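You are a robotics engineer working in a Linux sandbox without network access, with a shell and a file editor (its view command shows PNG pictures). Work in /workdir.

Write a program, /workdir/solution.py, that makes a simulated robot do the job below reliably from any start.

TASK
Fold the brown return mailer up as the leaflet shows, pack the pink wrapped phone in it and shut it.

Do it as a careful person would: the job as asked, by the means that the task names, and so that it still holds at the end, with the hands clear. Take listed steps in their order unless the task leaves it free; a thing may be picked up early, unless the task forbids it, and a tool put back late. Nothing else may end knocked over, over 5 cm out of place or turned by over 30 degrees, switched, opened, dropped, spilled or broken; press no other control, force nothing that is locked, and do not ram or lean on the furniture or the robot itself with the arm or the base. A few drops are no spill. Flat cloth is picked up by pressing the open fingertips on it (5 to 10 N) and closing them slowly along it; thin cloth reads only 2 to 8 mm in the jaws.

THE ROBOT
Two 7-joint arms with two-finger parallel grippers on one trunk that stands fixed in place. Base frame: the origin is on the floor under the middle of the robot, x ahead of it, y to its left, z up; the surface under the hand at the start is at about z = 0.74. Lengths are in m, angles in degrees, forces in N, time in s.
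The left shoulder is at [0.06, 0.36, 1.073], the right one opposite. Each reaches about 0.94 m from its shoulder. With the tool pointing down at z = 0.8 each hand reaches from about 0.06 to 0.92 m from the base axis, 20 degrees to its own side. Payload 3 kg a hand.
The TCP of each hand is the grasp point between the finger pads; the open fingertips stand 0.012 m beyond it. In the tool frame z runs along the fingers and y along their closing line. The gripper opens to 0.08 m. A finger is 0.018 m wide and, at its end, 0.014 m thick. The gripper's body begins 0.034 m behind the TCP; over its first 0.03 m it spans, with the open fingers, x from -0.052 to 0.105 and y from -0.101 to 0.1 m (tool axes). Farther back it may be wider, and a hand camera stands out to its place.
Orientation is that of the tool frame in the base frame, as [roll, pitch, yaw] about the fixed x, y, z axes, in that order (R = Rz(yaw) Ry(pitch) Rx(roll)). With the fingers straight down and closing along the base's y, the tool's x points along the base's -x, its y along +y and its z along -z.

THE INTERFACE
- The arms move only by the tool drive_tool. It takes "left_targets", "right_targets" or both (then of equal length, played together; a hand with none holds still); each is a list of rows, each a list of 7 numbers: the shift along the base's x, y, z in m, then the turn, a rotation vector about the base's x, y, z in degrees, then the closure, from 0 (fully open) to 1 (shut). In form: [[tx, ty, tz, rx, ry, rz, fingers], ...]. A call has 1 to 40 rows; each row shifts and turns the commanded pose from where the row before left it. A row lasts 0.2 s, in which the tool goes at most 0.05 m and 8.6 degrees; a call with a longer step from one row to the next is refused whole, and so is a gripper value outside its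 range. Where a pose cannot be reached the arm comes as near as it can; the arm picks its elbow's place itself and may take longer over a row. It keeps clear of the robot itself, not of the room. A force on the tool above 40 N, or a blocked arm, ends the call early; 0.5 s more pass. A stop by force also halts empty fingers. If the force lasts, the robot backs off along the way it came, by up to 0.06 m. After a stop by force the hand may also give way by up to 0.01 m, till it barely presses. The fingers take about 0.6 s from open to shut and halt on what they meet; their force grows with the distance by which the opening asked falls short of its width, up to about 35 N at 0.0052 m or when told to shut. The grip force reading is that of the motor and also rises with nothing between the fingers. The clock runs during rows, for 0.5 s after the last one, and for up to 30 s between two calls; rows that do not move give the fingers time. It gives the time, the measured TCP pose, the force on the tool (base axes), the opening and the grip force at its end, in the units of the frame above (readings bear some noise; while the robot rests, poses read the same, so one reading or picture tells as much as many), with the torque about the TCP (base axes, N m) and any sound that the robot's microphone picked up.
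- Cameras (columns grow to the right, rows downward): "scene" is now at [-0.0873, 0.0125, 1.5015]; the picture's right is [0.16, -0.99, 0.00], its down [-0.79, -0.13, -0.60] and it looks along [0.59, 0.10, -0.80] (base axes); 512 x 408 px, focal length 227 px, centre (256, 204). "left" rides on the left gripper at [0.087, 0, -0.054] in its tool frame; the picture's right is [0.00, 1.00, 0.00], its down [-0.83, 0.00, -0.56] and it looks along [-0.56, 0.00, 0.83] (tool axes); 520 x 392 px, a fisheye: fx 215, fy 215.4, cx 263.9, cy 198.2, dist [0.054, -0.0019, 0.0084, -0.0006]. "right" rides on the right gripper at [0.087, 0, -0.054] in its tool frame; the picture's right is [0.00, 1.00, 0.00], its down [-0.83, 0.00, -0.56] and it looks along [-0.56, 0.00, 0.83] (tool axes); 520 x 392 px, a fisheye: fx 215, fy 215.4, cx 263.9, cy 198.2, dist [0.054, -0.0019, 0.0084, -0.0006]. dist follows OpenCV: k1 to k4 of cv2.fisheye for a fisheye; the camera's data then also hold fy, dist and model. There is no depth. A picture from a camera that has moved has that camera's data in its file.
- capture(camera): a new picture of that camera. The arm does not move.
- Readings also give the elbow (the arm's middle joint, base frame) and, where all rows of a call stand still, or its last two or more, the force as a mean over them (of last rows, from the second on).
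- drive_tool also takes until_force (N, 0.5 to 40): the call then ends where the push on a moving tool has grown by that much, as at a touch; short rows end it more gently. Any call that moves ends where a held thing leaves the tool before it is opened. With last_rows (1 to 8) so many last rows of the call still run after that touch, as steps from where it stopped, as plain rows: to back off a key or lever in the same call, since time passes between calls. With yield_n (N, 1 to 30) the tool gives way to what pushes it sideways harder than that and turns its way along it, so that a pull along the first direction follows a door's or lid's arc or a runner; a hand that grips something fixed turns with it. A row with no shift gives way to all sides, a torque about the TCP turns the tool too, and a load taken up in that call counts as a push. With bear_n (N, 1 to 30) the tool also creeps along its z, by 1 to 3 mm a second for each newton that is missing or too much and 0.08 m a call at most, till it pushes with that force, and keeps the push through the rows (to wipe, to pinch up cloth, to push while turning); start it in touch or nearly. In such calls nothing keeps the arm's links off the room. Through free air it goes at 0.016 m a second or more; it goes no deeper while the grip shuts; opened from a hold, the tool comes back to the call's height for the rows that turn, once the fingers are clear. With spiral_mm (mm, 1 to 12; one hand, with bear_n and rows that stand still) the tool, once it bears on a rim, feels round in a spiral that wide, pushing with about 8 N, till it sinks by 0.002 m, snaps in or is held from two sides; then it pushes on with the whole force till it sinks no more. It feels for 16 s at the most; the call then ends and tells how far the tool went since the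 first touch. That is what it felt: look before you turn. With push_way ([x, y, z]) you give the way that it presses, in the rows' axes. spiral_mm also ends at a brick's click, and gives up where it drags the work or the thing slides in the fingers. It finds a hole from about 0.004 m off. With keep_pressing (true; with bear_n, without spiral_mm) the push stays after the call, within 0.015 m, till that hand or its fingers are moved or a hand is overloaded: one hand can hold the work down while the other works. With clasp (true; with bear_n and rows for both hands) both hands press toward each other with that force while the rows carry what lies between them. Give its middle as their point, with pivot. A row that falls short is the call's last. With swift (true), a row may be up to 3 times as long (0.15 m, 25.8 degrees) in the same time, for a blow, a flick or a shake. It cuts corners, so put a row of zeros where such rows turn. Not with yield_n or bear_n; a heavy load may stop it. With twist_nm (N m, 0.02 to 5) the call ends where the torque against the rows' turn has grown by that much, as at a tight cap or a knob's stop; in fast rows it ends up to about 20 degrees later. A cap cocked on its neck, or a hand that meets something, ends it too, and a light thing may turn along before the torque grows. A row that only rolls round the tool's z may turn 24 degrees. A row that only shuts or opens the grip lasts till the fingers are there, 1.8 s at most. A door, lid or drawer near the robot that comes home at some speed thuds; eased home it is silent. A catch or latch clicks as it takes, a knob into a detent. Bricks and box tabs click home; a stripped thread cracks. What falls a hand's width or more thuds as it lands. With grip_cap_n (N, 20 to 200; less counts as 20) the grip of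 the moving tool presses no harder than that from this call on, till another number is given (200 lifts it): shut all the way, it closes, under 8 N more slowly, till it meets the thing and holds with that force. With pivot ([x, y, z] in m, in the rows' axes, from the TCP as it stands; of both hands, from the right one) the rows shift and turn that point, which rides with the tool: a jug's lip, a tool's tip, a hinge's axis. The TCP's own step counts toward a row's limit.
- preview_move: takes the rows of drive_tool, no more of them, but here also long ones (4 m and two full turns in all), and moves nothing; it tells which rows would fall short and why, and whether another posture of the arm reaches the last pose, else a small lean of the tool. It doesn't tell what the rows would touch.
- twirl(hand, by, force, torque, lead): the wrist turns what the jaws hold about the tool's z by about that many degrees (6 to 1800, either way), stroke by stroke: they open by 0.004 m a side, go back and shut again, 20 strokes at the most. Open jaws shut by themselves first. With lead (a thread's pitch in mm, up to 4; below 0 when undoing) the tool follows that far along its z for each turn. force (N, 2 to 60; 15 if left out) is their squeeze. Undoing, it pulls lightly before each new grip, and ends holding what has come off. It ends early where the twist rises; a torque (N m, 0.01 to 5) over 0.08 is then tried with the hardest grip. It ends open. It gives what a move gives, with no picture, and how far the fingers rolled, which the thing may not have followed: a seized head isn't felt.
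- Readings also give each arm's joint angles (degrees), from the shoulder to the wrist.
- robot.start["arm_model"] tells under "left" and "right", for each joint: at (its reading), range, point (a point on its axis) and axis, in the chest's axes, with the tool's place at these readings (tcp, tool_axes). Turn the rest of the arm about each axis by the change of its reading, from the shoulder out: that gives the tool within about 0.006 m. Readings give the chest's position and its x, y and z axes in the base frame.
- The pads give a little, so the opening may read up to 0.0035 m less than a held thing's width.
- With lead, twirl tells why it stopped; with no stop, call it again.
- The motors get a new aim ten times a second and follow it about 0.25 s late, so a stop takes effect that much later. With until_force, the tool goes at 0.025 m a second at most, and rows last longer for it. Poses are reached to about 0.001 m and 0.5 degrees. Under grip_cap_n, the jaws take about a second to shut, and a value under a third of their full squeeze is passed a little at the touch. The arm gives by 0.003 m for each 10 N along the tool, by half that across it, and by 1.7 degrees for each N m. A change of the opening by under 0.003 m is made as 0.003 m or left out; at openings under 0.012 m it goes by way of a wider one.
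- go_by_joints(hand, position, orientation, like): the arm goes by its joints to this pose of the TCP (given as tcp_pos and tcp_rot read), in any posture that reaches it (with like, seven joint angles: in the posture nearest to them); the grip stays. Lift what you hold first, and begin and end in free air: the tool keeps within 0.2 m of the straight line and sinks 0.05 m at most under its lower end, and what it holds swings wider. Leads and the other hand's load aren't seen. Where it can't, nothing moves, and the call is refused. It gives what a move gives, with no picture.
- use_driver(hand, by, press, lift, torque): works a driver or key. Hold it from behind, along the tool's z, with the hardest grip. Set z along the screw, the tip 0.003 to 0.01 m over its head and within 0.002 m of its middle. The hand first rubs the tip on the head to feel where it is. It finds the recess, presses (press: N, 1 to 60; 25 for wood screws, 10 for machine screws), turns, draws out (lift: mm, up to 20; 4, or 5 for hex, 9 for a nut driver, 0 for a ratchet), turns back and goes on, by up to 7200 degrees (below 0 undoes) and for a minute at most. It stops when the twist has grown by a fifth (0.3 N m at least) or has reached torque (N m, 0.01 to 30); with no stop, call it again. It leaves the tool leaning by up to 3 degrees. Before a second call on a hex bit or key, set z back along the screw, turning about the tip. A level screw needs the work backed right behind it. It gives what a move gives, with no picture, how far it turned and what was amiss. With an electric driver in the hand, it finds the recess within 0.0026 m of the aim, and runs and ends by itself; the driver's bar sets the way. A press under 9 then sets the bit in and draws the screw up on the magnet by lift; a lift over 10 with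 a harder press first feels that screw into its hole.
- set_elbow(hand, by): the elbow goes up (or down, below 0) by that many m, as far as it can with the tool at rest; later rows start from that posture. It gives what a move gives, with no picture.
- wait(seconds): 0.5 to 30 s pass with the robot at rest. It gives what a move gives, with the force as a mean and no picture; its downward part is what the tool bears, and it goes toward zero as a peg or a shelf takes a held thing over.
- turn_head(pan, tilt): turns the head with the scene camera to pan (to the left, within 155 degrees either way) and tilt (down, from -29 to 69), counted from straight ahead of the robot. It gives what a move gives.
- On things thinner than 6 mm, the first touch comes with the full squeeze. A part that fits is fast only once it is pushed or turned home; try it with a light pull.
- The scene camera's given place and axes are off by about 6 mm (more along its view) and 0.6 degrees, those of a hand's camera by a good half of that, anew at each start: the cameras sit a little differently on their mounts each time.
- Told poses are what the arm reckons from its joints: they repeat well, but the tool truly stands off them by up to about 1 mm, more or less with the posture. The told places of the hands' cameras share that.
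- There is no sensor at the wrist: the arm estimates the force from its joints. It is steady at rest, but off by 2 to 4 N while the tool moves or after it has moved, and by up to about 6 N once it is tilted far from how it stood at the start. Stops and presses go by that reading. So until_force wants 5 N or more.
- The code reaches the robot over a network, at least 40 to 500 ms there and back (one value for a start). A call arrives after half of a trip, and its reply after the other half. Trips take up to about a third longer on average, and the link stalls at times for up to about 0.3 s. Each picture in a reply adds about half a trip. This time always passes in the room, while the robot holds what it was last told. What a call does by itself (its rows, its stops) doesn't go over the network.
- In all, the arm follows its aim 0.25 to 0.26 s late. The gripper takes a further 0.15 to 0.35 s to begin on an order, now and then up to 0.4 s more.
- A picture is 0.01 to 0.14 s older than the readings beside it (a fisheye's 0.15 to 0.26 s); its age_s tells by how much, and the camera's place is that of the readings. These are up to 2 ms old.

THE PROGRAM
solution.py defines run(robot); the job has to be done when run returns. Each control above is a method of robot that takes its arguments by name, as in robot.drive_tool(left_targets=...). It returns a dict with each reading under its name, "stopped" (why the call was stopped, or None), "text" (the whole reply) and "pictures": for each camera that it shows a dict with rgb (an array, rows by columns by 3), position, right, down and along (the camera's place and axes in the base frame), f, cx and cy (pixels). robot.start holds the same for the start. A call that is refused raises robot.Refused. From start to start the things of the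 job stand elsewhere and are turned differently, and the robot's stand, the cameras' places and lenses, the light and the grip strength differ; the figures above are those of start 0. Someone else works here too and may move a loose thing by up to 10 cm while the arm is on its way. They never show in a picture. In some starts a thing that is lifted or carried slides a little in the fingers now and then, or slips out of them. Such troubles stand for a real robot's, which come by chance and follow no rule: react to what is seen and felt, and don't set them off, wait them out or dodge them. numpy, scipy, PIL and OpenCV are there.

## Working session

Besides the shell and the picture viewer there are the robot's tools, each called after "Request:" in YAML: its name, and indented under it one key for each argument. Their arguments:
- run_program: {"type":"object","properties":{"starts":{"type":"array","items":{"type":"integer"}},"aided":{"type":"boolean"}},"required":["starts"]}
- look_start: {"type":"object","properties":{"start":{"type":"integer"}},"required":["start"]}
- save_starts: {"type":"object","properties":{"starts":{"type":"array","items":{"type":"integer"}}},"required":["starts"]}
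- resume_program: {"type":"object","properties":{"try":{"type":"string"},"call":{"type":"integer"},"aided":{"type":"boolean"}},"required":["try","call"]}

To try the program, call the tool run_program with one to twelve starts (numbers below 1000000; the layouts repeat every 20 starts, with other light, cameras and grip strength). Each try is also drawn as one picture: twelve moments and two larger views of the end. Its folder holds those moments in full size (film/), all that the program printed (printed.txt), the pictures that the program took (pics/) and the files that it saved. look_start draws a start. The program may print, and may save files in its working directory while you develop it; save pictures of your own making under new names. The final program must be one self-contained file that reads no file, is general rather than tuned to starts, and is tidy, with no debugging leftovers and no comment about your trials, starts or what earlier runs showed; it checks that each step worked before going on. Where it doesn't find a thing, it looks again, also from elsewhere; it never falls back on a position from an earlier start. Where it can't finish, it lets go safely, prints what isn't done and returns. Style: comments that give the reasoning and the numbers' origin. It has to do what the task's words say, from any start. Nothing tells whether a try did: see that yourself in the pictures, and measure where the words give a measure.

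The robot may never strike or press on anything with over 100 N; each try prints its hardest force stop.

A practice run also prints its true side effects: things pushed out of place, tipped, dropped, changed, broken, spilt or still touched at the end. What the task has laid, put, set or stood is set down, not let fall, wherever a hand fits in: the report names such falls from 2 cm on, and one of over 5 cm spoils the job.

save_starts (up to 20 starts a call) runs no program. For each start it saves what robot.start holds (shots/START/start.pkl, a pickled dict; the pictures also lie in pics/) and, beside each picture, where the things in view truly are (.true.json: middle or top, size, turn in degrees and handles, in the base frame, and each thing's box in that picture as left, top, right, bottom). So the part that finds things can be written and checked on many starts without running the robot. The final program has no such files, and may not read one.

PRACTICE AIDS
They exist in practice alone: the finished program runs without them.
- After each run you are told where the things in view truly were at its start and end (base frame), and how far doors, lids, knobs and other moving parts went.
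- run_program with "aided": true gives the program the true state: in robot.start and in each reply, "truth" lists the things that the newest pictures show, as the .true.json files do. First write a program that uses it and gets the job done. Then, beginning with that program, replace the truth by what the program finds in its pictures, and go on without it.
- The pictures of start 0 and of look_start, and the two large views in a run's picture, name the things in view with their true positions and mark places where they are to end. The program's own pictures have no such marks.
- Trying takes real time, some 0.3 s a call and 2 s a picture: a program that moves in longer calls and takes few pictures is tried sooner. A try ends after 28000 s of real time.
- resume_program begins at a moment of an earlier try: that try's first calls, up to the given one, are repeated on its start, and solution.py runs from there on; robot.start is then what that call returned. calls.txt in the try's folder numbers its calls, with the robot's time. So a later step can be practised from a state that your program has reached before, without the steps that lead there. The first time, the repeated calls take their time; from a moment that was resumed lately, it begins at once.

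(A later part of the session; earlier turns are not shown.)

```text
truly, at the end (base frame, m): brown return mailer right wall top middle [0.407, 0.003, 0.787], turned to 88.1 degrees (shut 90.0, open 0.0); brown return mailer left wall top middle [0.412, 0.184, 0.786], turned to 93.8 degrees (shut 90.0, open 0.0); brown return mailer right lid wing middle [0.406, 0.013, 0.77], turned to 94.8 degrees (shut 90.0, open 0.0); brown return mailer right outer wall middle [0.407, 0.0, 0.764], turned to 89.4 degrees (shut 90.0, open 0.0); brown return mailer left lid wing middle [0.411, 0.174, 0.77], turned to 96.2 degrees (shut 90.0, open 0.0); brown return mailer right inner wall middle [0.407, 0.007, 0.765], turned to 91.0 degrees (shut 90.0, open 0.0); brown return mailer left outer wall middle [0.413, 0.187, 0.764], turned to 89.4 degrees (shut 90.0, open 0.0); brown return mailer left inner wall middle [0.412, 0.18, 0.764], turned to 85.3 degrees (shut 90.0, open 0.0); brown return mailer lid middle [0.41, 0.093, 0.786], turned to 89.5 degrees (shut 90.0, open 0.0); brown return mailer back wall middle [0.46, 0.092, 0.764], turned to 91.6 degrees (shut 90.0, open 0.0); brown return mailer front wall middle [0.358, 0.095, 0.764], turned to 88.9 degrees (shut 90.0, open 0.0); red front shell middle [0.464, -0.268, 0.751], turned -90.0 degrees; white keypad middle [0.324, -0.268, 0.756], turned -90.0 degrees; green keypad board middle [0.464, -0.353, 0.754], turned -90.0 degrees; large parts board middle [0.406, -0.354, 0.746], turned -90.0 degrees; small display middle [0.324, -0.353, 0.755], turned -90.0 degrees
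truly, parts that move: brown return mailer right lid wing turns from 90 (shut) to 0 (open) degrees: 0 at the start, -0.4 to 157.3 on the way, 94.8 at the end; brown return mailer right back ear turns from 90 (shut) to 0 (open) degrees: 0 at the start, -26.2 to 161.3 on the way, 89.4 at the end; brown return mailer tuck flap turns from 90 (shut) to 0 (open) degrees: -0 at the start, -0 to 119 on the way, 90 at the end; brown return mailer lid turns from 90 (shut) to 0 (open) degrees: -0 at the start, -63.2 to 89.5 on the way, 89.5 at the end; brown return mailer right inner wall turns from 90 (shut) to 0 (open) degrees: 0 at the start, 0 to 106.8 on the way, 91 at the end; brown return mailer right wall top turns from 90 (shut) to 0 (open) degrees: 0 at the start, 0 to 99.1 on the way, 88.1 at the end; brown return mailer right outer wall turns from 90 (shut) to 0 (open) degrees: -0 at the start, -0 to 90.6 on the way, 89.4 at the end; brown return mailer back wall turns from 90 (shut) to 0 (open) degrees: -0 at the start, -0 to 147 on the way, 91.6 at the end
The mailer is folded, with the phone in it, and shut.

start 4009: the program ran to its end; ended at 948 s after 550 calls; force stops 0; side effects: none; picture: runs/146_start4009/film.png
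truly, at the start (base frame, m): brown return mailer middle [0.415, 0.142, 0.741], turned 180.0 degrees; pink wrapped phone middle [0.456, -0.147, 0.751], turned -18.0 degrees; brown return mailer inside top [0.415, 0.138, 0.743], turned 180.0 degrees; brown return mailer left front ear middle [0.527, 0.215, 0.741], turned to -0.0 degrees (shut 90.0, open 0.0); brown return mailer front wall middle [0.415, 0.216, 0.741], turned to 0.0 degrees (shut 90.0, open 0.0); brown return mailer left outer wall middle [0.531, 0.142, 0.741], turned to -0.0 degrees (shut 90.0, open 0.0); brown return mailer left wall top middle [0.556, 0.142, 0.741], turned to 0.0 degrees (shut 90.0, open 0.0); brown return mailer left lid wing middle [0.512, -0.006, 0.741], turned to 0.0 degrees (shut 90.0, open 0.0); brown return mailer left inner wall middle [0.581, 0.142, 0.741], turned to 0.0 degrees (shut 90.0, open 0.0); brown return mailer tuck flap middle [0.414, -0.073, 0.741], turned to -0.0 degrees (shut 90.0, open 0.0); red front shell middle [0.514, -0.318, 0.751], turned -90.0 degrees; brown return mailer lid middle [0.414, -0.004, 0.741], turned to -0.0 degrees (shut 90.0, open 0.0); brown return mailer left back ear middle [0.526, 0.07, 0.741], turned to 0.0 degrees (shut 90.0, open 0.0); brown return mailer right front ear middle [0.303, 0.215, 0.741], turned to -0.0 degrees (shut 90.0, open 0.0); brown return mailer back wall middle [0.414, 0.068, 0.741], turned to -0.0 degrees (shut 90.0, open 0.0); white keypad middle [0.374, -0.318, 0.756], turned -90.0 degrees
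truly, at the end (base frame, m): brown return mailer right wall top middle [0.41, 0.001, 0.787], turned to 83.9 degrees (shut 90.0, open 0.0); brown return mailer left wall top middle [0.414, 0.181, 0.787], turned to 90.4 degrees (shut 90.0, open 0.0); brown return mailer left outer wall middle [0.414, 0.184, 0.764], turned to 89.4 degrees (shut 90.0, open 0.0); brown return mailer right outer wall middle [0.41, -0.003, 0.764], turned to 89.4 degrees (shut 90.0, open 0.0); brown return mailer left lid wing middle [0.413, 0.171, 0.769], turned to 95.7 degrees (shut 90.0, open 0.0); brown return mailer right lid wing middle [0.41, 0.01, 0.769], turned to 95.0 degrees (shut 90.0, open 0.0); brown return mailer right inner wall middle [0.41, 0.004, 0.766], turned to 95.2 degrees (shut 90.0, open 0.0); brown return mailer left inner wall middle [0.414, 0.177, 0.765], turned to 88.7 degrees (shut 90.0, open 0.0); brown return mailer lid middle [0.412, 0.091, 0.785], turned to 90.6 degrees (shut 90.0, open 0.0); brown return mailer back wall middle [0.463, 0.09, 0.764], turned to 91.6 degrees (shut 90.0, open 0.0); brown return mailer front wall middle [0.36, 0.092, 0.764], turned to 88.9 degrees (shut 90.0, open 0.0); white keypad middle [0.374, -0.318, 0.756], turned -90.0 degrees; red front shell middle [0.514, -0.318, 0.751], turned -90.0 degrees; small display middle [0.374, -0.403, 0.755], turned -90.0 degrees; green keypad board middle [0.514, -0.403, 0.754], turned -90.0 degrees; large parts board middle [0.456, -0.404, 0.746], turned -90.0 degrees
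truly, parts that move: brown return mailer left front ear turns from 90 (shut) to 0 (open) degrees: -0 at the start, -23.6 to 167.1 on the way, 89.4 at the end; brown return mailer front wall turns from 90 (shut) to 0 (open) degrees: 0 at the start, 0 to 144.4 on the way, 88.9 at the end; brown return mailer left outer wall turns from 90 (shut) to 0 (open) degrees: -0 at the start, -0.6 to 90.5 on the way, 89.4 at the end; brown return mailer left wall top turns from 90 (shut) to 0 (open) degrees: 0 at the start, -0.2 to 99.1 on the way, 90.4 at the end; brown return mailer left lid wing turns from 90 (shut) to 0 (open) degrees: 0 at the start, 0 to 159.6 on the way, 95.7 at the end; brown return mailer left inner wall turns from 90 (shut) to 0 (open) degrees: 0 at the start, 0 to 108 on the way, 88.7 at the end; brown return mailer tuck flap turns from 90 (shut) to 0 (open) degrees: -0 at the start, -0.9 to 119.3 on the way, 88.8 at the end; brown return mailer lid turns from 90 (shut) to 0 (open) degrees: -0 at the start, -63 to 90.6 on the way, 90.6 at the end
The mailer is folded, with the phone in it, and shut.

start 4010: the program ran to its end; ended at 838 s after 468 calls; force stops 0; side effects: none; picture: runs/146_start4010/film.png
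truly, at the start (base frame, m): brown return mailer middle [0.405, 0.091, 0.741], turned 21.0 degrees; pink wrapped phone middle [0.396, -0.156, 0.751], turned -97.0 degrees; brown return mailer inside top [0.404, 0.095, 0.743], turned 21.0 degrees; red front shell middle [0.464, -0.368, 0.751], turned -90.0 degrees; leaflet middle [0.733, 0.088, 0.873], turned -88.0 degrees; magnifying glass middle [0.76, 0.41, 0.749], turned -173.0 degrees; brown return mailer right back ear middle [0.483, 0.2, 0.741], turned to 0.0 degrees (shut 90.0, open 0.0); brown return mailer right lid wing middle [0.442, 0.265, 0.741], turned to 0.0 degrees (shut 90.0, open 0.0); brown return mailer right inner wall middle [0.561, 0.152, 0.741], turned to 0.0 degrees (shut 90.0, open 0.0); brown return mailer front wall middle [0.432, 0.022, 0.741], turned to 0.0 degrees (shut 90.0, open 0.0); brown return mailer right wall top middle [0.537, 0.143, 0.741], turned to 0.0 degrees (shut 90.0, open 0.0); brown return mailer right front ear middle [0.536, 0.064, 0.741], turned to -0.0 degrees (shut 90.0, open 0.0); brown return mailer right outer wall middle [0.513, 0.134, 0.741], turned to -0.0 degrees (shut 90.0, open 0.0); brown return mailer left front ear middle [0.328, -0.017, 0.741], turned to -0.0 degrees (shut 90.0, open 0.0); tape dispenser middle [0.81, -0.28, 0.776], turned -98.0 degrees; green keypad board middle [0.464, -0.453, 0.754], turned -90.0 degrees
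truly, at the end (base frame, m): brown return mailer inside top [0.385, 0.095, 0.743], turned -92.0 degrees; brown return mailer left wall top middle [0.385, 0.185, 0.786], turned to 93.1 degrees (shut 90.0, open 0.0); brown return mailer right wall top middle [0.377, 0.005, 0.787], turned to 89.0 degrees (shut 90.0, open 0.0); brown return mailer left outer wall middle [0.385, 0.188, 0.764], turned to 89.4 degrees (shut 90.0, open 0.0); brown return mailer left lid wing middle [0.384, 0.175, 0.768], turned to 95.2 degrees (shut 90.0, open 0.0); brown return mailer right outer wall middle [0.377, 0.001, 0.764], turned to 89.4 degrees (shut 90.0, open 0.0); brown return mailer right lid wing middle [0.377, 0.014, 0.768], turned to 94.8 degrees (shut 90.0, open 0.0); brown return mailer left inner wall middle [0.384, 0.181, 0.764], turned to 86.0 degrees (shut 90.0, open 0.0); brown return mailer right inner wall middle [0.378, 0.008, 0.765], turned to 90.1 degrees (shut 90.0, open 0.0); brown return mailer lid middle [0.382, 0.095, 0.784], turned to 91.2 degrees (shut 90.0, open 0.0); brown return mailer back wall middle [0.432, 0.093, 0.764], turned to 91.4 degrees (shut 90.0, open 0.0); brown return mailer front wall middle [0.329, 0.097, 0.764], turned to 89.1 degrees (shut 90.0, open 0.0); white keypad middle [0.324, -0.368, 0.756], turned -90.0 degrees; red front shell middle [0.464, -0.368, 0.751], turned -90.0 degrees; leaflet middle [0.733, 0.088, 0.873], turned -88.0 degrees; magnifying glass middle [0.76, 0.41, 0.749], turned -173.0 degrees
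truly, parts that move: brown return mailer right back ear turns from 90 (shut) to 0 (open) degrees: 0 at the start, -26.7 to 162.9 on the way, 89.4 at the end; brown return mailer right lid wing turns from 90 (shut) to 0 (open) degrees: 0 at the start, -0.1 to 158.6 on the way, 94.8 at the end; brown return mailer right inner wall turns from 90 (shut) to 0 (open) degrees: 0 at the start, 0 to 98 on the way, 90.1 at the end; brown return mailer front wall turns from 90 (shut) to 0 (open) degrees: 0 at the start, 0 to 146.5 on the way, 89.1 at the end; brown return mailer right wall top turns from 90 (shut) to 0 (open) degrees: 0 at the start, 0 to 99 on the way, 89 at the end; brown return mailer right front ear turns from 90 (shut) to 0 (open) degrees: -0 at the start, -27.9 to 166.9 on the way, 89.4 at the end; brown return mailer right outer wall turns from 90 (shut) to 0 (open) degrees: -0 at the start, -0 to 90.6 on the way, 89.4 at the end; brown return mailer left front ear turns from 90 (shut) to 0 (open) degrees: -0 at the start, -27.9 to 167 on the way, 89.4 at the end
The mailer is folded, with the phone in it, and shut.

start 4011: the program ran to its end; ended at 852 s after 478 calls; force stops 0; side effects: none; picture: runs/146_start4011/film.png
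truly, at the start (base frame, m): brown return mailer middle [0.435, -0.022, 0.741], turned -21.0 degrees; pink wrapped phone middle [0.513, -0.213, 0.751], turned 150.0 degrees; brown return mailer inside top [0.436, -0.018, 0.743], turned -21.0 degrees; leaflet middle [0.789, 0.041, 0.873], turned -91.0 degrees; white keypad middle [0.374, -0.368, 0.756], turned -90.0 degrees; brown return mailer right lid wing middle [0.578, 0.082, 0.741], turned to 0.0 degrees (shut 90.0, open 0.0); red front shell middle [0.514, -0.368, 0.751], turned -90.0 degrees; brown return mailer tuck flap middle [0.511, 0.18, 0.741], turned to -0.0 degrees (shut 90.0, open 0.0); brown return mailer right back ear middle [0.565, 0.007, 0.741], turned to 0.0 degrees (shut 90.0, open 0.0); small display middle [0.374, -0.453, 0.755], turned -90.0 degrees; brown return mailer lid middle [0.486, 0.115, 0.741], turned to -0.0 degrees (shut 90.0, open 0.0); large parts board middle [0.457, -0.453, 0.746], turned -90.0 degrees; green keypad board middle [0.514, -0.453, 0.754], turned -90.0 degrees; brown return mailer back wall middle [0.461, 0.048, 0.741], turned to -0.0 degrees (shut 90.0, open 0.0); brown return mailer right front ear middle [0.514, -0.129, 0.741], turned to -0.0 degrees (shut 90.0, open 0.0); brown return mailer right inner wall middle [0.591, -0.081, 0.741], turned to 0.0 degrees (shut 90.0, open 0.0)
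truly, at the end (base frame, m): brown return mailer left wall top middle [0.418, 0.183, 0.786], turned to 93.9 degrees (shut 90.0, open 0.0); brown return mailer right wall top middle [0.416, 0.003, 0.787], turned to 89.3 degrees (shut 90.0, open 0.0); brown return mailer left outer wall middle [0.418, 0.186, 0.764], turned to 89.4 degrees (shut 90.0, open 0.0); brown return mailer left lid wing middle [0.417, 0.173, 0.768], turned to 95.2 degrees (shut 90.0, open 0.0); brown return mailer right outer wall middle [0.416, -0.001, 0.764], turned to 89.4 degrees (shut 90.0, open 0.0); brown return mailer right lid wing middle [0.415, 0.012, 0.768], turned to 95.0 degrees (shut 90.0, open 0.0); brown return mailer left inner wall middle [0.418, 0.179, 0.764], turned to 85.2 degrees (shut 90.0, open 0.0); brown return mailer right inner wall middle [0.416, 0.006, 0.765], turned to 89.7 degrees (shut 90.0, open 0.0); brown return mailer lid middle [0.417, 0.093, 0.784], turned to 91.1 degrees (shut 90.0, open 0.0); brown return mailer back wall middle [0.468, 0.092, 0.764], turned to 91.5 degrees (shut 90.0, open 0.0); brown return mailer front wall middle [0.365, 0.093, 0.764], turned to 89.0 degrees (shut 90.0, open 0.0); white keypad middle [0.374, -0.368, 0.756], turned -90.0 degrees; red front shell middle [0.514, -0.368, 0.751], turned -90.0 degrees; leaflet middle [0.789, 0.041, 0.873], turned -91.0 degrees; small display middle [0.374, -0.453, 0.755], turned -90.0 degrees; magnifying glass middle [0.81, 0.41, 0.749], turned -173.0 degrees
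truly, parts that move: brown return mailer right lid wing turns from 90 (shut) to 0 (open) degrees: 0 at the start, 0 to 161.1 on the way, 95 at the end; brown return mailer tuck flap turns from 90 (shut) to 0 (open) degrees: -0 at the start, -0 to 118.4 on the way, 88.3 at the end; brown return mailer right back ear turns from 90 (shut) to 0 (open) degrees: 0 at the start, -27.3 to 161.5 on the way, 89.4 at the end; brown return mailer lid turns from 90 (shut) to 0 (open) degrees: -0 at the start, -63.4 to 91.1 on the way, 91.1 at the end; brown return mailer back wall turns from 90 (shut) to 0 (open) degrees: -0 at the start, -0 to 147.3 on the way, 91.5 at the end; brown return mailer right front ear turns from 90 (shut) to 0 (open) degrees: -0 at the start, -27.9 to 168.8 on the way, 89.4 at the end; brown return mailer right inner wall turns from 90 (shut) to 0 (open) degrees: 0 at the start, 0 to 97.8 on the way, 89.7 at the end; brown return mailer left lid wing turns from 90 (shut) to 0 (open) degrees: 0 at the start, -0.4 to 158.5 on the way, 95.2 at the end
The mailer is folded, with the phone in it, and shut.

start 4012: the program ran to its end; ended at 794 s after 489 calls; force stops 0; side effects: none; picture: runs/146_start4012/film.png
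truly, at the start (base frame, m): brown return mailer middle [0.493, 0.055, 0.741], turned -28.0 degrees; pink wrapped phone middle [0.404, -0.122, 0.751], turned -21.0 degrees; brown return mailer inside top [0.495, 0.059, 0.743], turned -28.0 degrees; red front shell middle [0.564, -0.368, 0.751], turned -90.0 degrees; brown return mailer lid middle [0.562, 0.185, 0.741], turned to -0.0 degrees (shut 90.0, open 0.0); brown return mailer left lid wing middle [0.477, 0.232, 0.741], turned to 0.0 degrees (shut 90.0, open 0.0); brown return mailer back wall middle [0.528, 0.121, 0.741], turned to -0.0 degrees (shut 90.0, open 0.0); brown return mailer tuck flap middle [0.595, 0.245, 0.741], turned to -0.0 degrees (shut 90.0, open 0.0); brown return mailer left back ear middle [0.429, 0.172, 0.741], turned to 0.0 degrees (shut 90.0, open 0.0); brown return mailer right front ear middle [0.557, -0.061, 0.741], turned to -0.0 degrees (shut 90.0, open 0.0); white keypad middle [0.424, -0.368, 0.756], turned -90.0 degrees; brown return mailer right lid wing middle [0.649, 0.14, 0.741], turned to 0.0 degrees (shut 90.0, open 0.0); brown return mailer left outer wall middle [0.391, 0.11, 0.741], turned to -0.0 degrees (shut 90.0, open 0.0); brown return mailer right back ear middle [0.626, 0.067, 0.741], turned to 0.0 degrees (shut 90.0, open 0.0); green keypad board middle [0.564, -0.453, 0.754], turned -90.0 degrees; brown return mailer left wall top middle [0.368, 0.123, 0.741], turned to 0.0 degrees (shut 90.0, open 0.0)
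truly, at the end (base frame, m): brown return mailer right wall top middle [0.417, -0.003, 0.787], turned to 90.1 degrees (shut 90.0, open 0.0); brown return mailer left wall top middle [0.415, 0.177, 0.786], turned to 94.0 degrees (shut 90.0, open 0.0); brown return mailer right outer wall middle [0.417, -0.007, 0.764], turned to 89.4 degrees (shut 90.0, open 0.0); brown return mailer right lid wing middle [0.417, 0.006, 0.768], turned to 95.6 degrees (shut 90.0, open 0.0); brown return mailer left outer wall middle [0.415, 0.18, 0.764], turned to 89.4 degrees (shut 90.0, open 0.0); brown return mailer left lid wing middle [0.415, 0.167, 0.768], turned to 95.2 degrees (shut 90.0, open 0.0); brown return mailer right inner wall middle [0.417, 0.0, 0.765], turned to 89.0 degrees (shut 90.0, open 0.0); brown return mailer left inner wall middle [0.415, 0.173, 0.764], turned to 85.1 degrees (shut 90.0, open 0.0); brown return mailer lid middle [0.417, 0.087, 0.784], turned to 91.1 degrees (shut 90.0, open 0.0); brown return mailer back wall middle [0.467, 0.087, 0.764], turned to 91.5 degrees (shut 90.0, open 0.0); brown return mailer front wall middle [0.364, 0.086, 0.764], turned to 89.0 degrees (shut 90.0, open 0.0); white keypad middle [0.424, -0.368, 0.756], turned -90.0 degrees; red front shell middle [0.564, -0.368, 0.751], turned -90.0 degrees; small display middle [0.424, -0.453, 0.755], turned -90.0 degrees
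truly, parts that move: brown return mailer lid turns from 90 (shut) to 0 (open) degrees: -0 at the start, -62 to 91.1 on the way, 91.1 at the end; brown return mailer left lid wing turns from 90 (shut) to 0 (open) degrees: 0 at the start, -0.4 to 159.3 on the way, 95.2 at the end; brown return mailer back wall turns from 90 (shut) to 0 (open) degrees: -0 at the start, -0 to 146.7 on the way, 91.5 at the end; brown return mailer tuck flap turns from 90 (shut) to 0 (open) degrees: -0 at the start, -0.4 to 119.7 on the way, 88.3 at the end; brown return mailer left back ear turns from 90 (shut) to 0 (open) degrees: 0 at the start, -25.4 to 163.3 on the way, 89.4 at the end; brown return mailer right front ear turns from 90 (shut) to 0 (open) degrees: -0 at the start, -27.7 to 164.2 on the way, 89.4 at the end; brown return mailer right lid wing turns from 90 (shut) to 0 (open) degrees: 0 at the start, 0 to 162.8 on the way, 95.6 at the end; brown return mailer left outer wall turns from 90 (shut) to 0 (open) degrees: -0 at the start, -0.7 to 90.6 on the way, 89.4 at the end
The mailer is folded, with the phone in it, and shut.

start 4014: the program ran to its end; ended at 1089 s after 544 calls; force stops 0; side effects: none; picture: runs/146_start4014/film.png
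truly, at the start (base frame, m): brown return mailer middle [0.422, 0.246, 0.741], turned -151.0 degrees; pink wrapped phone middle [0.46, -0.082, 0.751], turned -178.0 degrees; brown return mailer inside top [0.424, 0.242, 0.743], turned -151.0 degrees; leaflet middle [0.706, 0.124, 0.873], turned -89.0 degrees; brown return mailer tuck flap middle [0.527, 0.058, 0.741], turned to -0.0 degrees (shut 90.0, open 0.0); brown return mailer lid middle [0.494, 0.118, 0.741], turned to -0.0 degrees (shut 90.0, open 0.0); brown return mailer left lid wing middle [0.58, 0.164, 0.741], turned to 0.0 degrees (shut 90.0, open 0.0); brown return mailer left front ear middle [0.485, 0.364, 0.741], turned to -0.0 degrees (shut 90.0, open 0.0); brown return mailer right lid wing middle [0.409, 0.069, 0.741], turned to 0.0 degrees (shut 90.0, open 0.0); brown return mailer back wall middle [0.459, 0.181, 0.741], turned to -0.0 degrees (shut 90.0, open 0.0); brown return mailer left back ear middle [0.556, 0.237, 0.741], turned to 0.0 degrees (shut 90.0, open 0.0); brown return mailer left inner wall middle [0.568, 0.327, 0.741], turned to 0.0 degrees (shut 90.0, open 0.0); brown return mailer left wall top middle [0.546, 0.315, 0.741], turned to 0.0 degrees (shut 90.0, open 0.0); brown return mailer left outer wall middle [0.524, 0.302, 0.741], turned to -0.0 degrees (shut 90.0, open 0.0); brown return mailer front wall middle [0.387, 0.31, 0.741], turned to 0.0 degrees (shut 90.0, open 0.0); brown return mailer right back ear middle [0.36, 0.128, 0.741], turned to 0.0 degrees (shut 90.0, open 0.0)
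truly, at the end (base frame, m): brown return mailer inside top [0.347, 0.071, 0.743], turned -91.0 degrees; brown return mailer right wall top middle [0.341, -0.019, 0.787], turned to 86.1 degrees (shut 90.0, open 0.0); brown return mailer left wall top middle [0.345, 0.161, 0.786], turned to 91.6 degrees (shut 90.0, open 0.0); brown return mailer right outer wall middle [0.341, -0.023, 0.764], turned to 89.4 degrees (shut 90.0, open 0.0); brown return mailer right lid wing middle [0.34, -0.01, 0.769], turned to 94.9 degrees (shut 90.0, open 0.0); brown return mailer left outer wall middle [0.345, 0.164, 0.764], turned to 89.4 degrees (shut 90.0, open 0.0); brown return mailer right inner wall middle [0.341, -0.016, 0.765], turned to 92.9 degrees (shut 90.0, open 0.0); brown return mailer left lid wing middle [0.344, 0.151, 0.769], turned to 96.2 degrees (shut 90.0, open 0.0); brown return mailer left inner wall middle [0.344, 0.157, 0.765], turned to 87.5 degrees (shut 90.0, open 0.0); brown return mailer lid middle [0.343, 0.071, 0.784], turned to 90.8 degrees (shut 90.0, open 0.0); brown return mailer back wall middle [0.394, 0.07, 0.764], turned to 91.5 degrees (shut 90.0, open 0.0); brown return mailer front wall middle [0.291, 0.072, 0.764], turned to 89.0 degrees (shut 90.0, open 0.0); red front shell middle [0.464, -0.318, 0.751], turned -90.0 degrees; white keypad middle [0.324, -0.318, 0.756], turned -90.0 degrees; leaflet middle [0.706, 0.124, 0.873], turned -89.0 degrees; green keypad board middle [0.464, -0.403, 0.754], turned -90.0 degrees
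truly, parts that move: brown return mailer tuck flap turns from 90 (shut) to 0 (open) degrees: -0 at the start, -0.7 to 118.8 on the way, 88.6 at the end; brown return mailer lid turns from 90 (shut) to 0 (open) degrees: -0 at the start, -65.8 to 90.8 on the way, 90.8 at the end; brown return mailer left lid wing turns from 90 (shut) to 0 (open) degrees: 0 at the start, -0.3 to 160.6 on the way, 96.2 at the end; brown return mailer left front ear turns from 90 (shut) to 0 (open) degrees: -0 at the start, -27.9 to 167.1 on the way, 89.4 at the end; brown return mailer right lid wing turns from 90 (shut) to 0 (open) degrees: 0 at the start, 0 to 160.8 on the way, 94.9 at the end; brown return mailer back wall turns from 90 (shut) to 0 (open) degrees: -0 at the start, -0 to 146.4 on the way, 91.5 at the end; brown return mailer left back ear turns from 90 (shut) to 0 (open) degrees: 0 at the start, -24.5 to 162.3 on the way, 89.4 at the end; brown return mailer left inner wall turns from 90 (shut) to 0 (open) degrees: 0 at the start, 0 to 107.8 on the way, 87.5 at the end
The mailer is folded, with the phone in it, and shut.

start 4018: the program ran to its end; ended at 845 s after 493 calls; force stops 0; side effects: none; picture: runs/146_start4018/film.png
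truly, at the start (base frame, m): brown return mailer middle [0.59, 0.121, 0.741], turned 167.0 degrees; pink wrapped phone middle [0.801, -0.131, 0.751], turned -29.0 degrees; brown return mailer inside top [0.589, 0.117, 0.743], turned 167.0 degrees; brown return mailer right front ear middle [0.497, 0.217, 0.741], turned to -0.0 degrees (shut 90.0, open 0.0); brown return mailer right inner wall middle [0.427, 0.158, 0.741], turned to 0.0 degrees (shut 90.0, open 0.0); brown return mailer right wall top middle [0.452, 0.152, 0.741], turned to 0.0 degrees (shut 90.0, open 0.0); brown return mailer right outer wall middle [0.477, 0.147, 0.741], turned to -0.0 degrees (shut 90.0, open 0.0); brown return mailer tuck flap middle [0.542, -0.089, 0.741], turned to -0.0 degrees (shut 90.0, open 0.0); brown return mailer front wall middle [0.607, 0.193, 0.741], turned to 0.0 degrees (shut 90.0, open 0.0); brown return mailer right back ear middle [0.465, 0.075, 0.741], turned to 0.0 degrees (shut 90.0, open 0.0); brown return mailer left lid wing middle [0.653, -0.045, 0.741], turned to 0.0 degrees (shut 90.0, open 0.0); brown return mailer lid middle [0.558, -0.022, 0.741], turned to -0.0 degrees (shut 90.0, open 0.0); brown return mailer back wall middle [0.574, 0.049, 0.741], turned to -0.0 degrees (shut 90.0, open 0.0); brown return mailer right lid wing middle [0.462, -0.002, 0.741], turned to 0.0 degrees (shut 90.0, open 0.0); brown return mailer left back ear middle [0.683, 0.025, 0.741], turned to 0.0 degrees (shut 90.0, open 0.0); brown return mailer left front ear middle [0.715, 0.167, 0.741], turned to -0.0 degrees (shut 90.0, open 0.0)
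truly, at the end (base frame, m): brown return mailer left wall top middle [0.449, 0.226, 0.787], turned to 90.0 degrees (shut 90.0, open 0.0); brown return mailer right wall top middle [0.445, 0.045, 0.787], turned to 90.5 degrees (shut 90.0, open 0.0); brown return mailer left lid wing middle [0.448, 0.216, 0.769], turned to 95.7 degrees (shut 90.0, open 0.0); brown return mailer left outer wall middle [0.449, 0.229, 0.764], turned to 89.4 degrees (shut 90.0, open 0.0); brown return mailer right lid wing middle [0.444, 0.055, 0.769], turned to 95.3 degrees (shut 90.0, open 0.0); brown return mailer right outer wall middle [0.445, 0.042, 0.764], turned to 89.4 degrees (shut 90.0, open 0.0); brown return mailer left inner wall middle [0.449, 0.222, 0.765], turned to 89.1 degrees (shut 90.0, open 0.0); brown return mailer right inner wall middle [0.445, 0.049, 0.765], turned to 88.6 degrees (shut 90.0, open 0.0); brown return mailer lid middle [0.447, 0.136, 0.785], turned to 90.1 degrees (shut 90.0, open 0.0); brown return mailer back wall middle [0.498, 0.134, 0.764], turned to 91.5 degrees (shut 90.0, open 0.0); brown return mailer front wall middle [0.395, 0.137, 0.764], turned to 89.0 degrees (shut 90.0, open 0.0); magnifying glass middle [0.672, 0.615, 0.749], turned -128.0 degrees; leaflet middle [0.872, 0.361, 0.873], turned -43.0 degrees
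truly, parts that move: brown return mailer right front ear turns from 90 (shut) to 0 (open) degrees: -0 at the start, -24 to 167.6 on the way, 89.4 at the end; brown return mailer right inner wall turns from 90 (shut) to 0 (open) degrees: 0 at the start, 0 to 108.2 on the way, 88.6 at the end; brown return mailer right wall top turns from 90 (shut) to 0 (open) degrees: 0 at the start, 0 to 99 on the way, 90.5 at the end; brown return mailer right outer wall turns from 90 (shut) to 0 (open) degrees: -0 at the start, -0.1 to 90.6 on the way, 89.4 at the end; brown return mailer tuck flap turns from 90 (shut) to 0 (open) degrees: -0 at the start, -0 to 118.5 on the way, 89.4 at the end; brown return mailer front wall turns from 90 (shut) to 0 (open) degrees: 0 at the start, 0 to 144.6 on the way, 89 at the end; brown return mailer right back ear turns from 90 (shut) to 0 (open) degrees: 0 at the start, -23.9 to 163.8 on the way, 89.4 at the end; brown return mailer left lid wing turns from 90 (shut) to 0 (open) degrees: 0 at the start, -0.4 to 161.2 on the way, 95.7 at the end
The mailer is folded, with the phone in it, and shut.

start 4019: the program ran to its end; ended at 847 s after 495 calls; force stops 0; side effects: none; picture: runs/146_start4019/film.png
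truly, at the start (base frame, m): brown return mailer middle [0.358, 0.084, 0.741], turned -77.0 degrees; pink wrapped phone middle [0.436, -0.154, 0.751], turned 120.0 degrees; brown return mailer inside top [0.362, 0.085, 0.743], turned -77.0 degrees; red front shell middle [0.464, -0.318, 0.751], turned -90.0 degrees; brown return mailer right inner wall middle [0.396, -0.078, 0.741], turned to 0.0 degrees (shut 90.0, open 0.0); leaflet middle [0.736, 0.17, 0.873], turned -98.0 degrees; white keypad middle [0.324, -0.318, 0.756], turned -90.0 degrees; green keypad board middle [0.464, -0.403, 0.754], turned -90.0 degrees; brown return mailer right wall top middle [0.391, -0.054, 0.741], turned to 0.0 degrees (shut 90.0, open 0.0); brown return mailer left lid wing middle [0.48, 0.213, 0.741], turned to 0.0 degrees (shut 90.0, open 0.0); brown return mailer right outer wall middle [0.385, -0.029, 0.741], turned to -0.0 degrees (shut 90.0, open 0.0); large parts board middle [0.407, -0.403, 0.746], turned -90.0 degrees; brown return mailer right back ear middle [0.455, -0.008, 0.741], turned to 0.0 degrees (shut 90.0, open 0.0); magnifying glass middle [0.76, 0.46, 0.749], turned -173.0 degrees; small display middle [0.324, -0.403, 0.755], turned -90.0 degrees; brown return mailer right front ear middle [0.313, -0.041, 0.741], turned to -0.0 degrees (shut 90.0, open 0.0)
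truly, at the end (base frame, m): brown return mailer inside top [0.359, 0.081, 0.743], turned -90.0 degrees; brown return mailer left wall top middle [0.355, 0.172, 0.786], turned to 93.9 degrees (shut 90.0, open 0.0); brown return mailer right wall top middle [0.355, -0.009, 0.787], turned to 90.4 degrees (shut 90.0, open 0.0); brown return mailer left outer wall middle [0.355, 0.175, 0.764], turned to 89.4 degrees (shut 90.0, open 0.0); brown return mailer left lid wing middle [0.354, 0.162, 0.768], turned to 95.6 degrees (shut 90.0, open 0.0); brown return mailer right outer wall middle [0.355, -0.012, 0.764], turned to 89.4 degrees (shut 90.0, open 0.0); brown return mailer right lid wing middle [0.354, 0.001, 0.768], turned to 95.4 degrees (shut 90.0, open 0.0); brown return mailer left inner wall middle [0.355, 0.168, 0.764], turned to 85.1 degrees (shut 90.0, open 0.0); brown return mailer right inner wall middle [0.355, -0.005, 0.765], turned to 88.7 degrees (shut 90.0, open 0.0); brown return mailer lid middle [0.355, 0.081, 0.784], turned to 91.1 degrees (shut 90.0, open 0.0); brown return mailer back wall middle [0.405, 0.081, 0.764], turned to 91.5 degrees (shut 90.0, open 0.0); brown return mailer front wall middle [0.303, 0.081, 0.764], turned to 89.0 degrees (shut 90.0, open 0.0); white keypad middle [0.324, -0.318, 0.756], turned -90.0 degrees; red front shell middle [0.464, -0.318, 0.751], turned -90.0 degrees; leaflet middle [0.736, 0.17, 0.873], turned -98.0 degrees; green keypad board middle [0.464, -0.403, 0.754], turned -90.0 degrees
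truly, parts that move: brown return mailer right inner wall turns from 90 (shut) to 0 (open) degrees: 0 at the start, -0.1 to 106.3 on the way, 88.7 at the end; brown return mailer right wall top turns from 90 (shut) to 0 (open) degrees: 0 at the start, -0.3 to 98.8 on the way, 90.4 at the end; brown return mailer left lid wing turns from 90 (shut) to 0 (open) degrees: 0 at the start, -0.1 to 160.6 on the way, 95.6 at the end; brown return mailer right outer wall turns from 90 (shut) to 0 (open) degrees: -0 at the start, -0 to 90.6 on the way, 89.4 at the end; brown return mailer right back ear turns from 90 (shut) to 0 (open) degrees: 0 at the start, -27.2 to 163.2 on the way, 89.4 at the end; brown return mailer right front ear turns from 90 (shut) to 0 (open) degrees: -0 at the start, -26.6 to 167.4 on the way, 89.4 at the end; brown return mailer left back ear turns from 90 (shut) to 0 (open) degrees: 0 at the start, -27.2 to 161.9 on the way, 89.4 at the end; brown return mailer left inner wall turns from 90 (shut) to 0 (open) degrees: 0 at the start, 0 to 99 on the way, 85.1 at the end
The mailer is folded, with the phone in it, and shut.
```

```bash
cd /workdir && cmp solution.py tmp/solution_145.py && echo same && wc -l solution.py && ls runs | tail -15 && ls runs/146_start4004
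```

```text
same
2103 solution.py
142_start1088
142_start1095
143_start1088
144_start1088
145_start1043
146_start4004
146_start4005
146_start4006
146_start4009
146_start4010
146_start4011
146_start4012
146_start4014
146_start4018
146_start4019
calls.txt
film
film.png
pics
printed.txt
solution.py
```

View /workdir/runs/146_start4004/film.png

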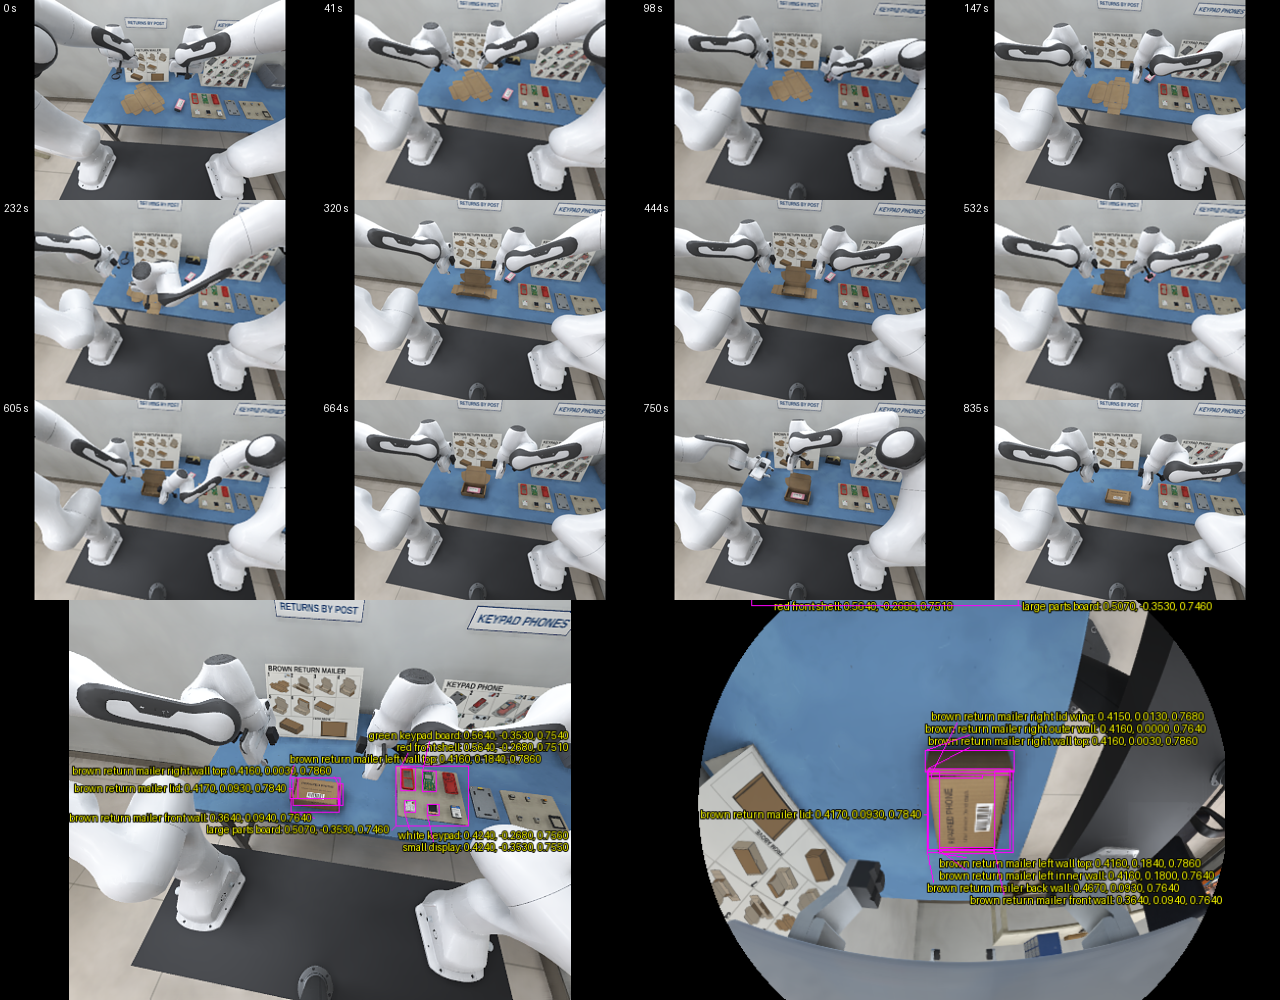

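```bash
cd /workdir && python3 -c "import ast;ast.parse(open('solution.py').read());print('parses')"; grep -n -i -E "open\(|imwrite|imread|\.save\(|pickle|truth|np\.load|debug|TODO|FIXME|\btrial|earlier run|\bstart [0-9]|runs? showed" solution.py; echo ---; grep -n "print(" solution.py; echo ---; grep -n -E "^import|^from" solution.py; echo ---; cat runs/146_start4004/printed.txt | tail -30; for d in runs/146_*; do cmp $d/solution.py solution.py; echo "$d: $(tail -1 $d/printed.txt)"; done
python3 - <<'E'
from PIL import Image
import glob
ds=sorted(glob.glob('/workdir/runs/146_*'))
W=Image.new('RGB',(4*400,5*260),'black')
for i,d in enumerate(ds):
    im=Image.open(d+'/film.png').convert('RGB')
    a=im.crop((354+60,400+30,354+200,400+125)).resize((400,260),Image.LANCZOS)
    b=im.crop((994+60,400+30,994+200,400+125)).resize((400,260),Image.LANCZOS)
    a=im.crop((674+60,400+30,674+200,400+125)).resize((400,260),Image.LANCZOS)
    W.paste(a,((i%2)*800,(i//2)*260));W.paste(b,((i%2)*800+400,(i//2)*260))
W.save('/workdir/tmp/final_ends.png')
E
```

```text
parses
282:            def error(trial):
283:                there, swung = self.model(hand, trial)
---
725:def lid_by_print(views, state):
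1496:                    self.box["lid"] = lid_by_print(self.views[1:], self.box)
1604:                print(f"Trying again to {what}: {snag}")
2101:        print(f"Not done: could not {job.undone} ({snag}), nor do the steps after it.")
2103:    print("The mailer is folded, with the phone in it, and shut.")
---
11:from contextlib import suppress
12:from itertools import zip_longest
13:from typing import NamedTuple
15:import cv2
16:import numpy as np
17:from scipy import ndimage
18:from scipy.optimize import least_squares
19:from scipy.spatial.transform import Rotation
---
Trying again to slide the blank to a free spot: the phone has slipped out of the jaws
The mailer is folded, with the phone in it, and shut.
runs/146_start4004: The mailer is folded, with the phone in it, and shut.
runs/146_start4005: The mailer is folded, with the phone in it, and shut.
runs/146_start4006: The mailer is folded, with the phone in it, and shut.
runs/146_start4009: The mailer is folded, with the phone in it, and shut.
runs/146_start4010: The mailer is folded, with the phone in it, and shut.
runs/146_start4011: The mailer is folded, with the phone in it, and shut.
runs/146_start4012: The mailer is folded, with the phone in it, and shut.
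runs/146_start4014: The mailer is folded, with the phone in it, and shut.
runs/146_start4018: The mailer is folded, with the phone in it, and shut.
runs/146_start4019: The mailer is folded, with the phone in it, and shut.
```

View /workdir/tmp/final_ends.png

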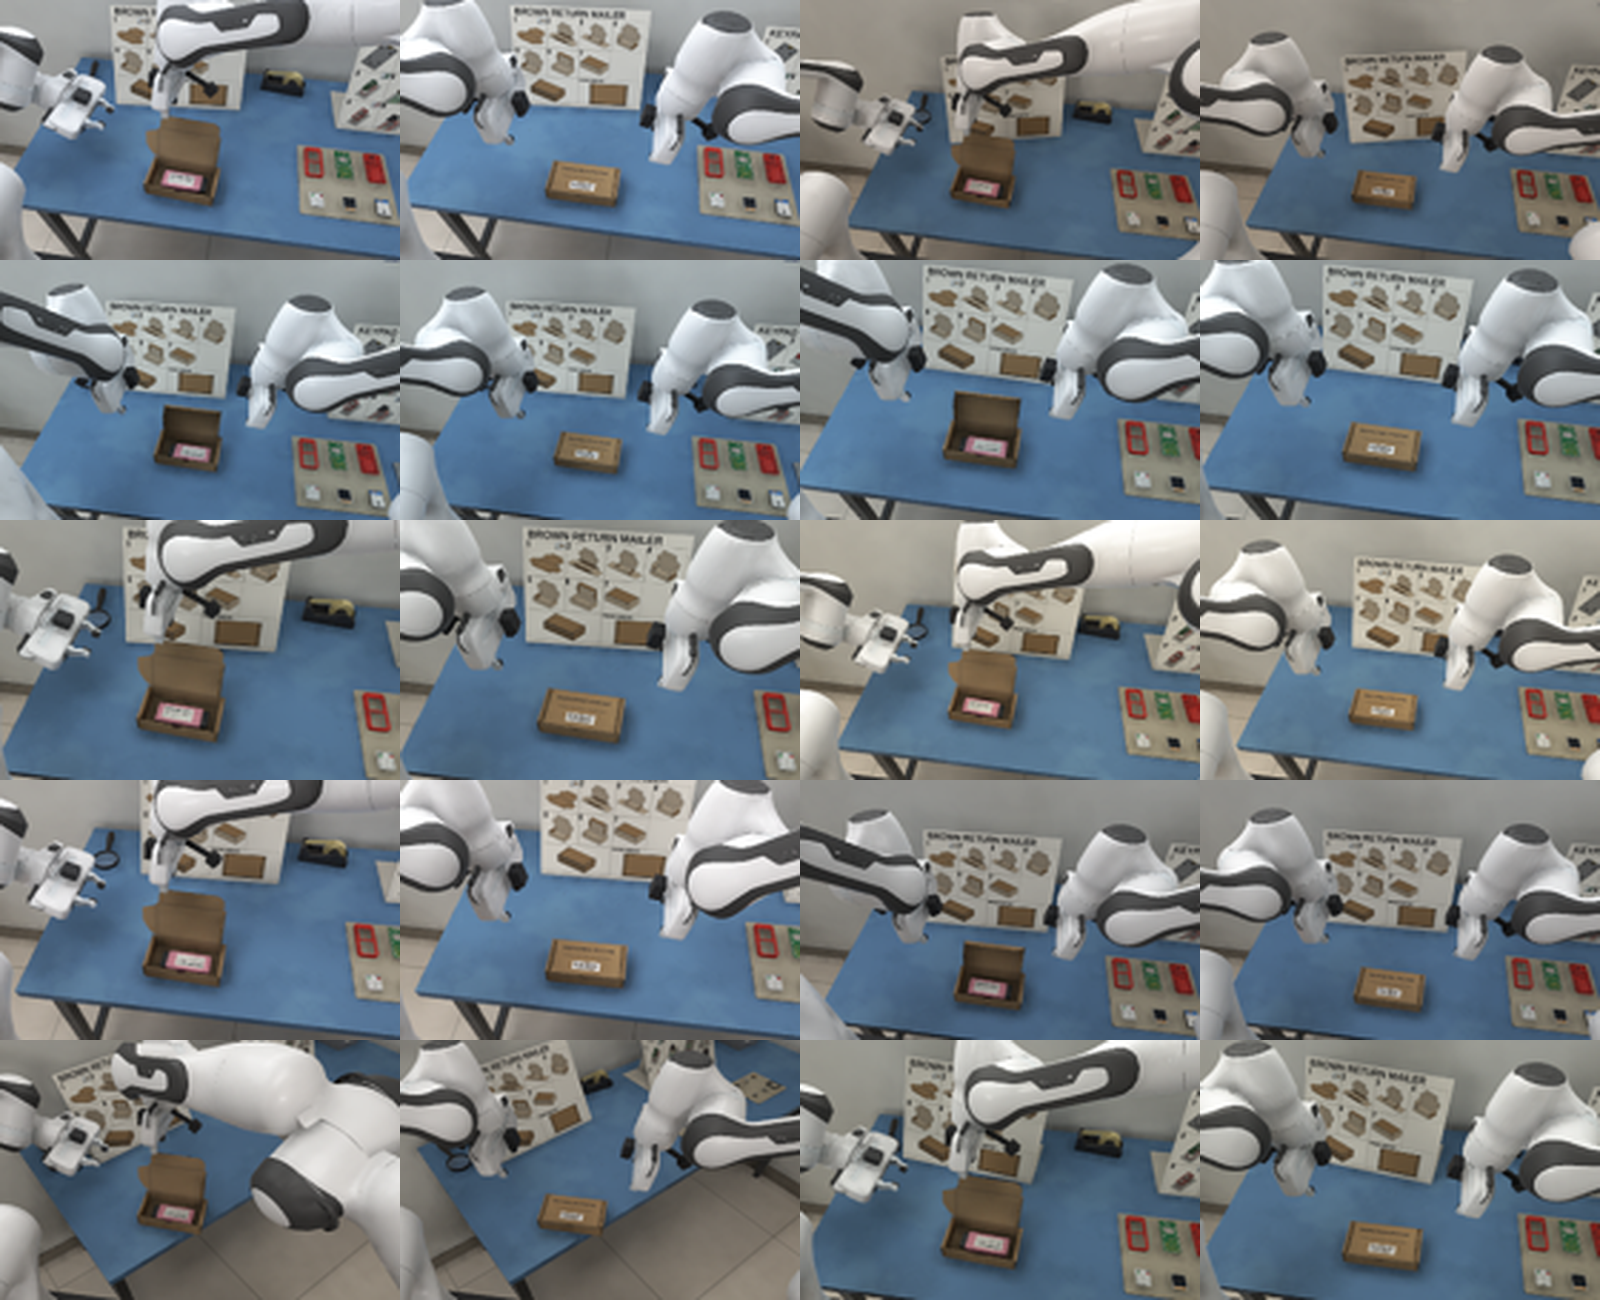

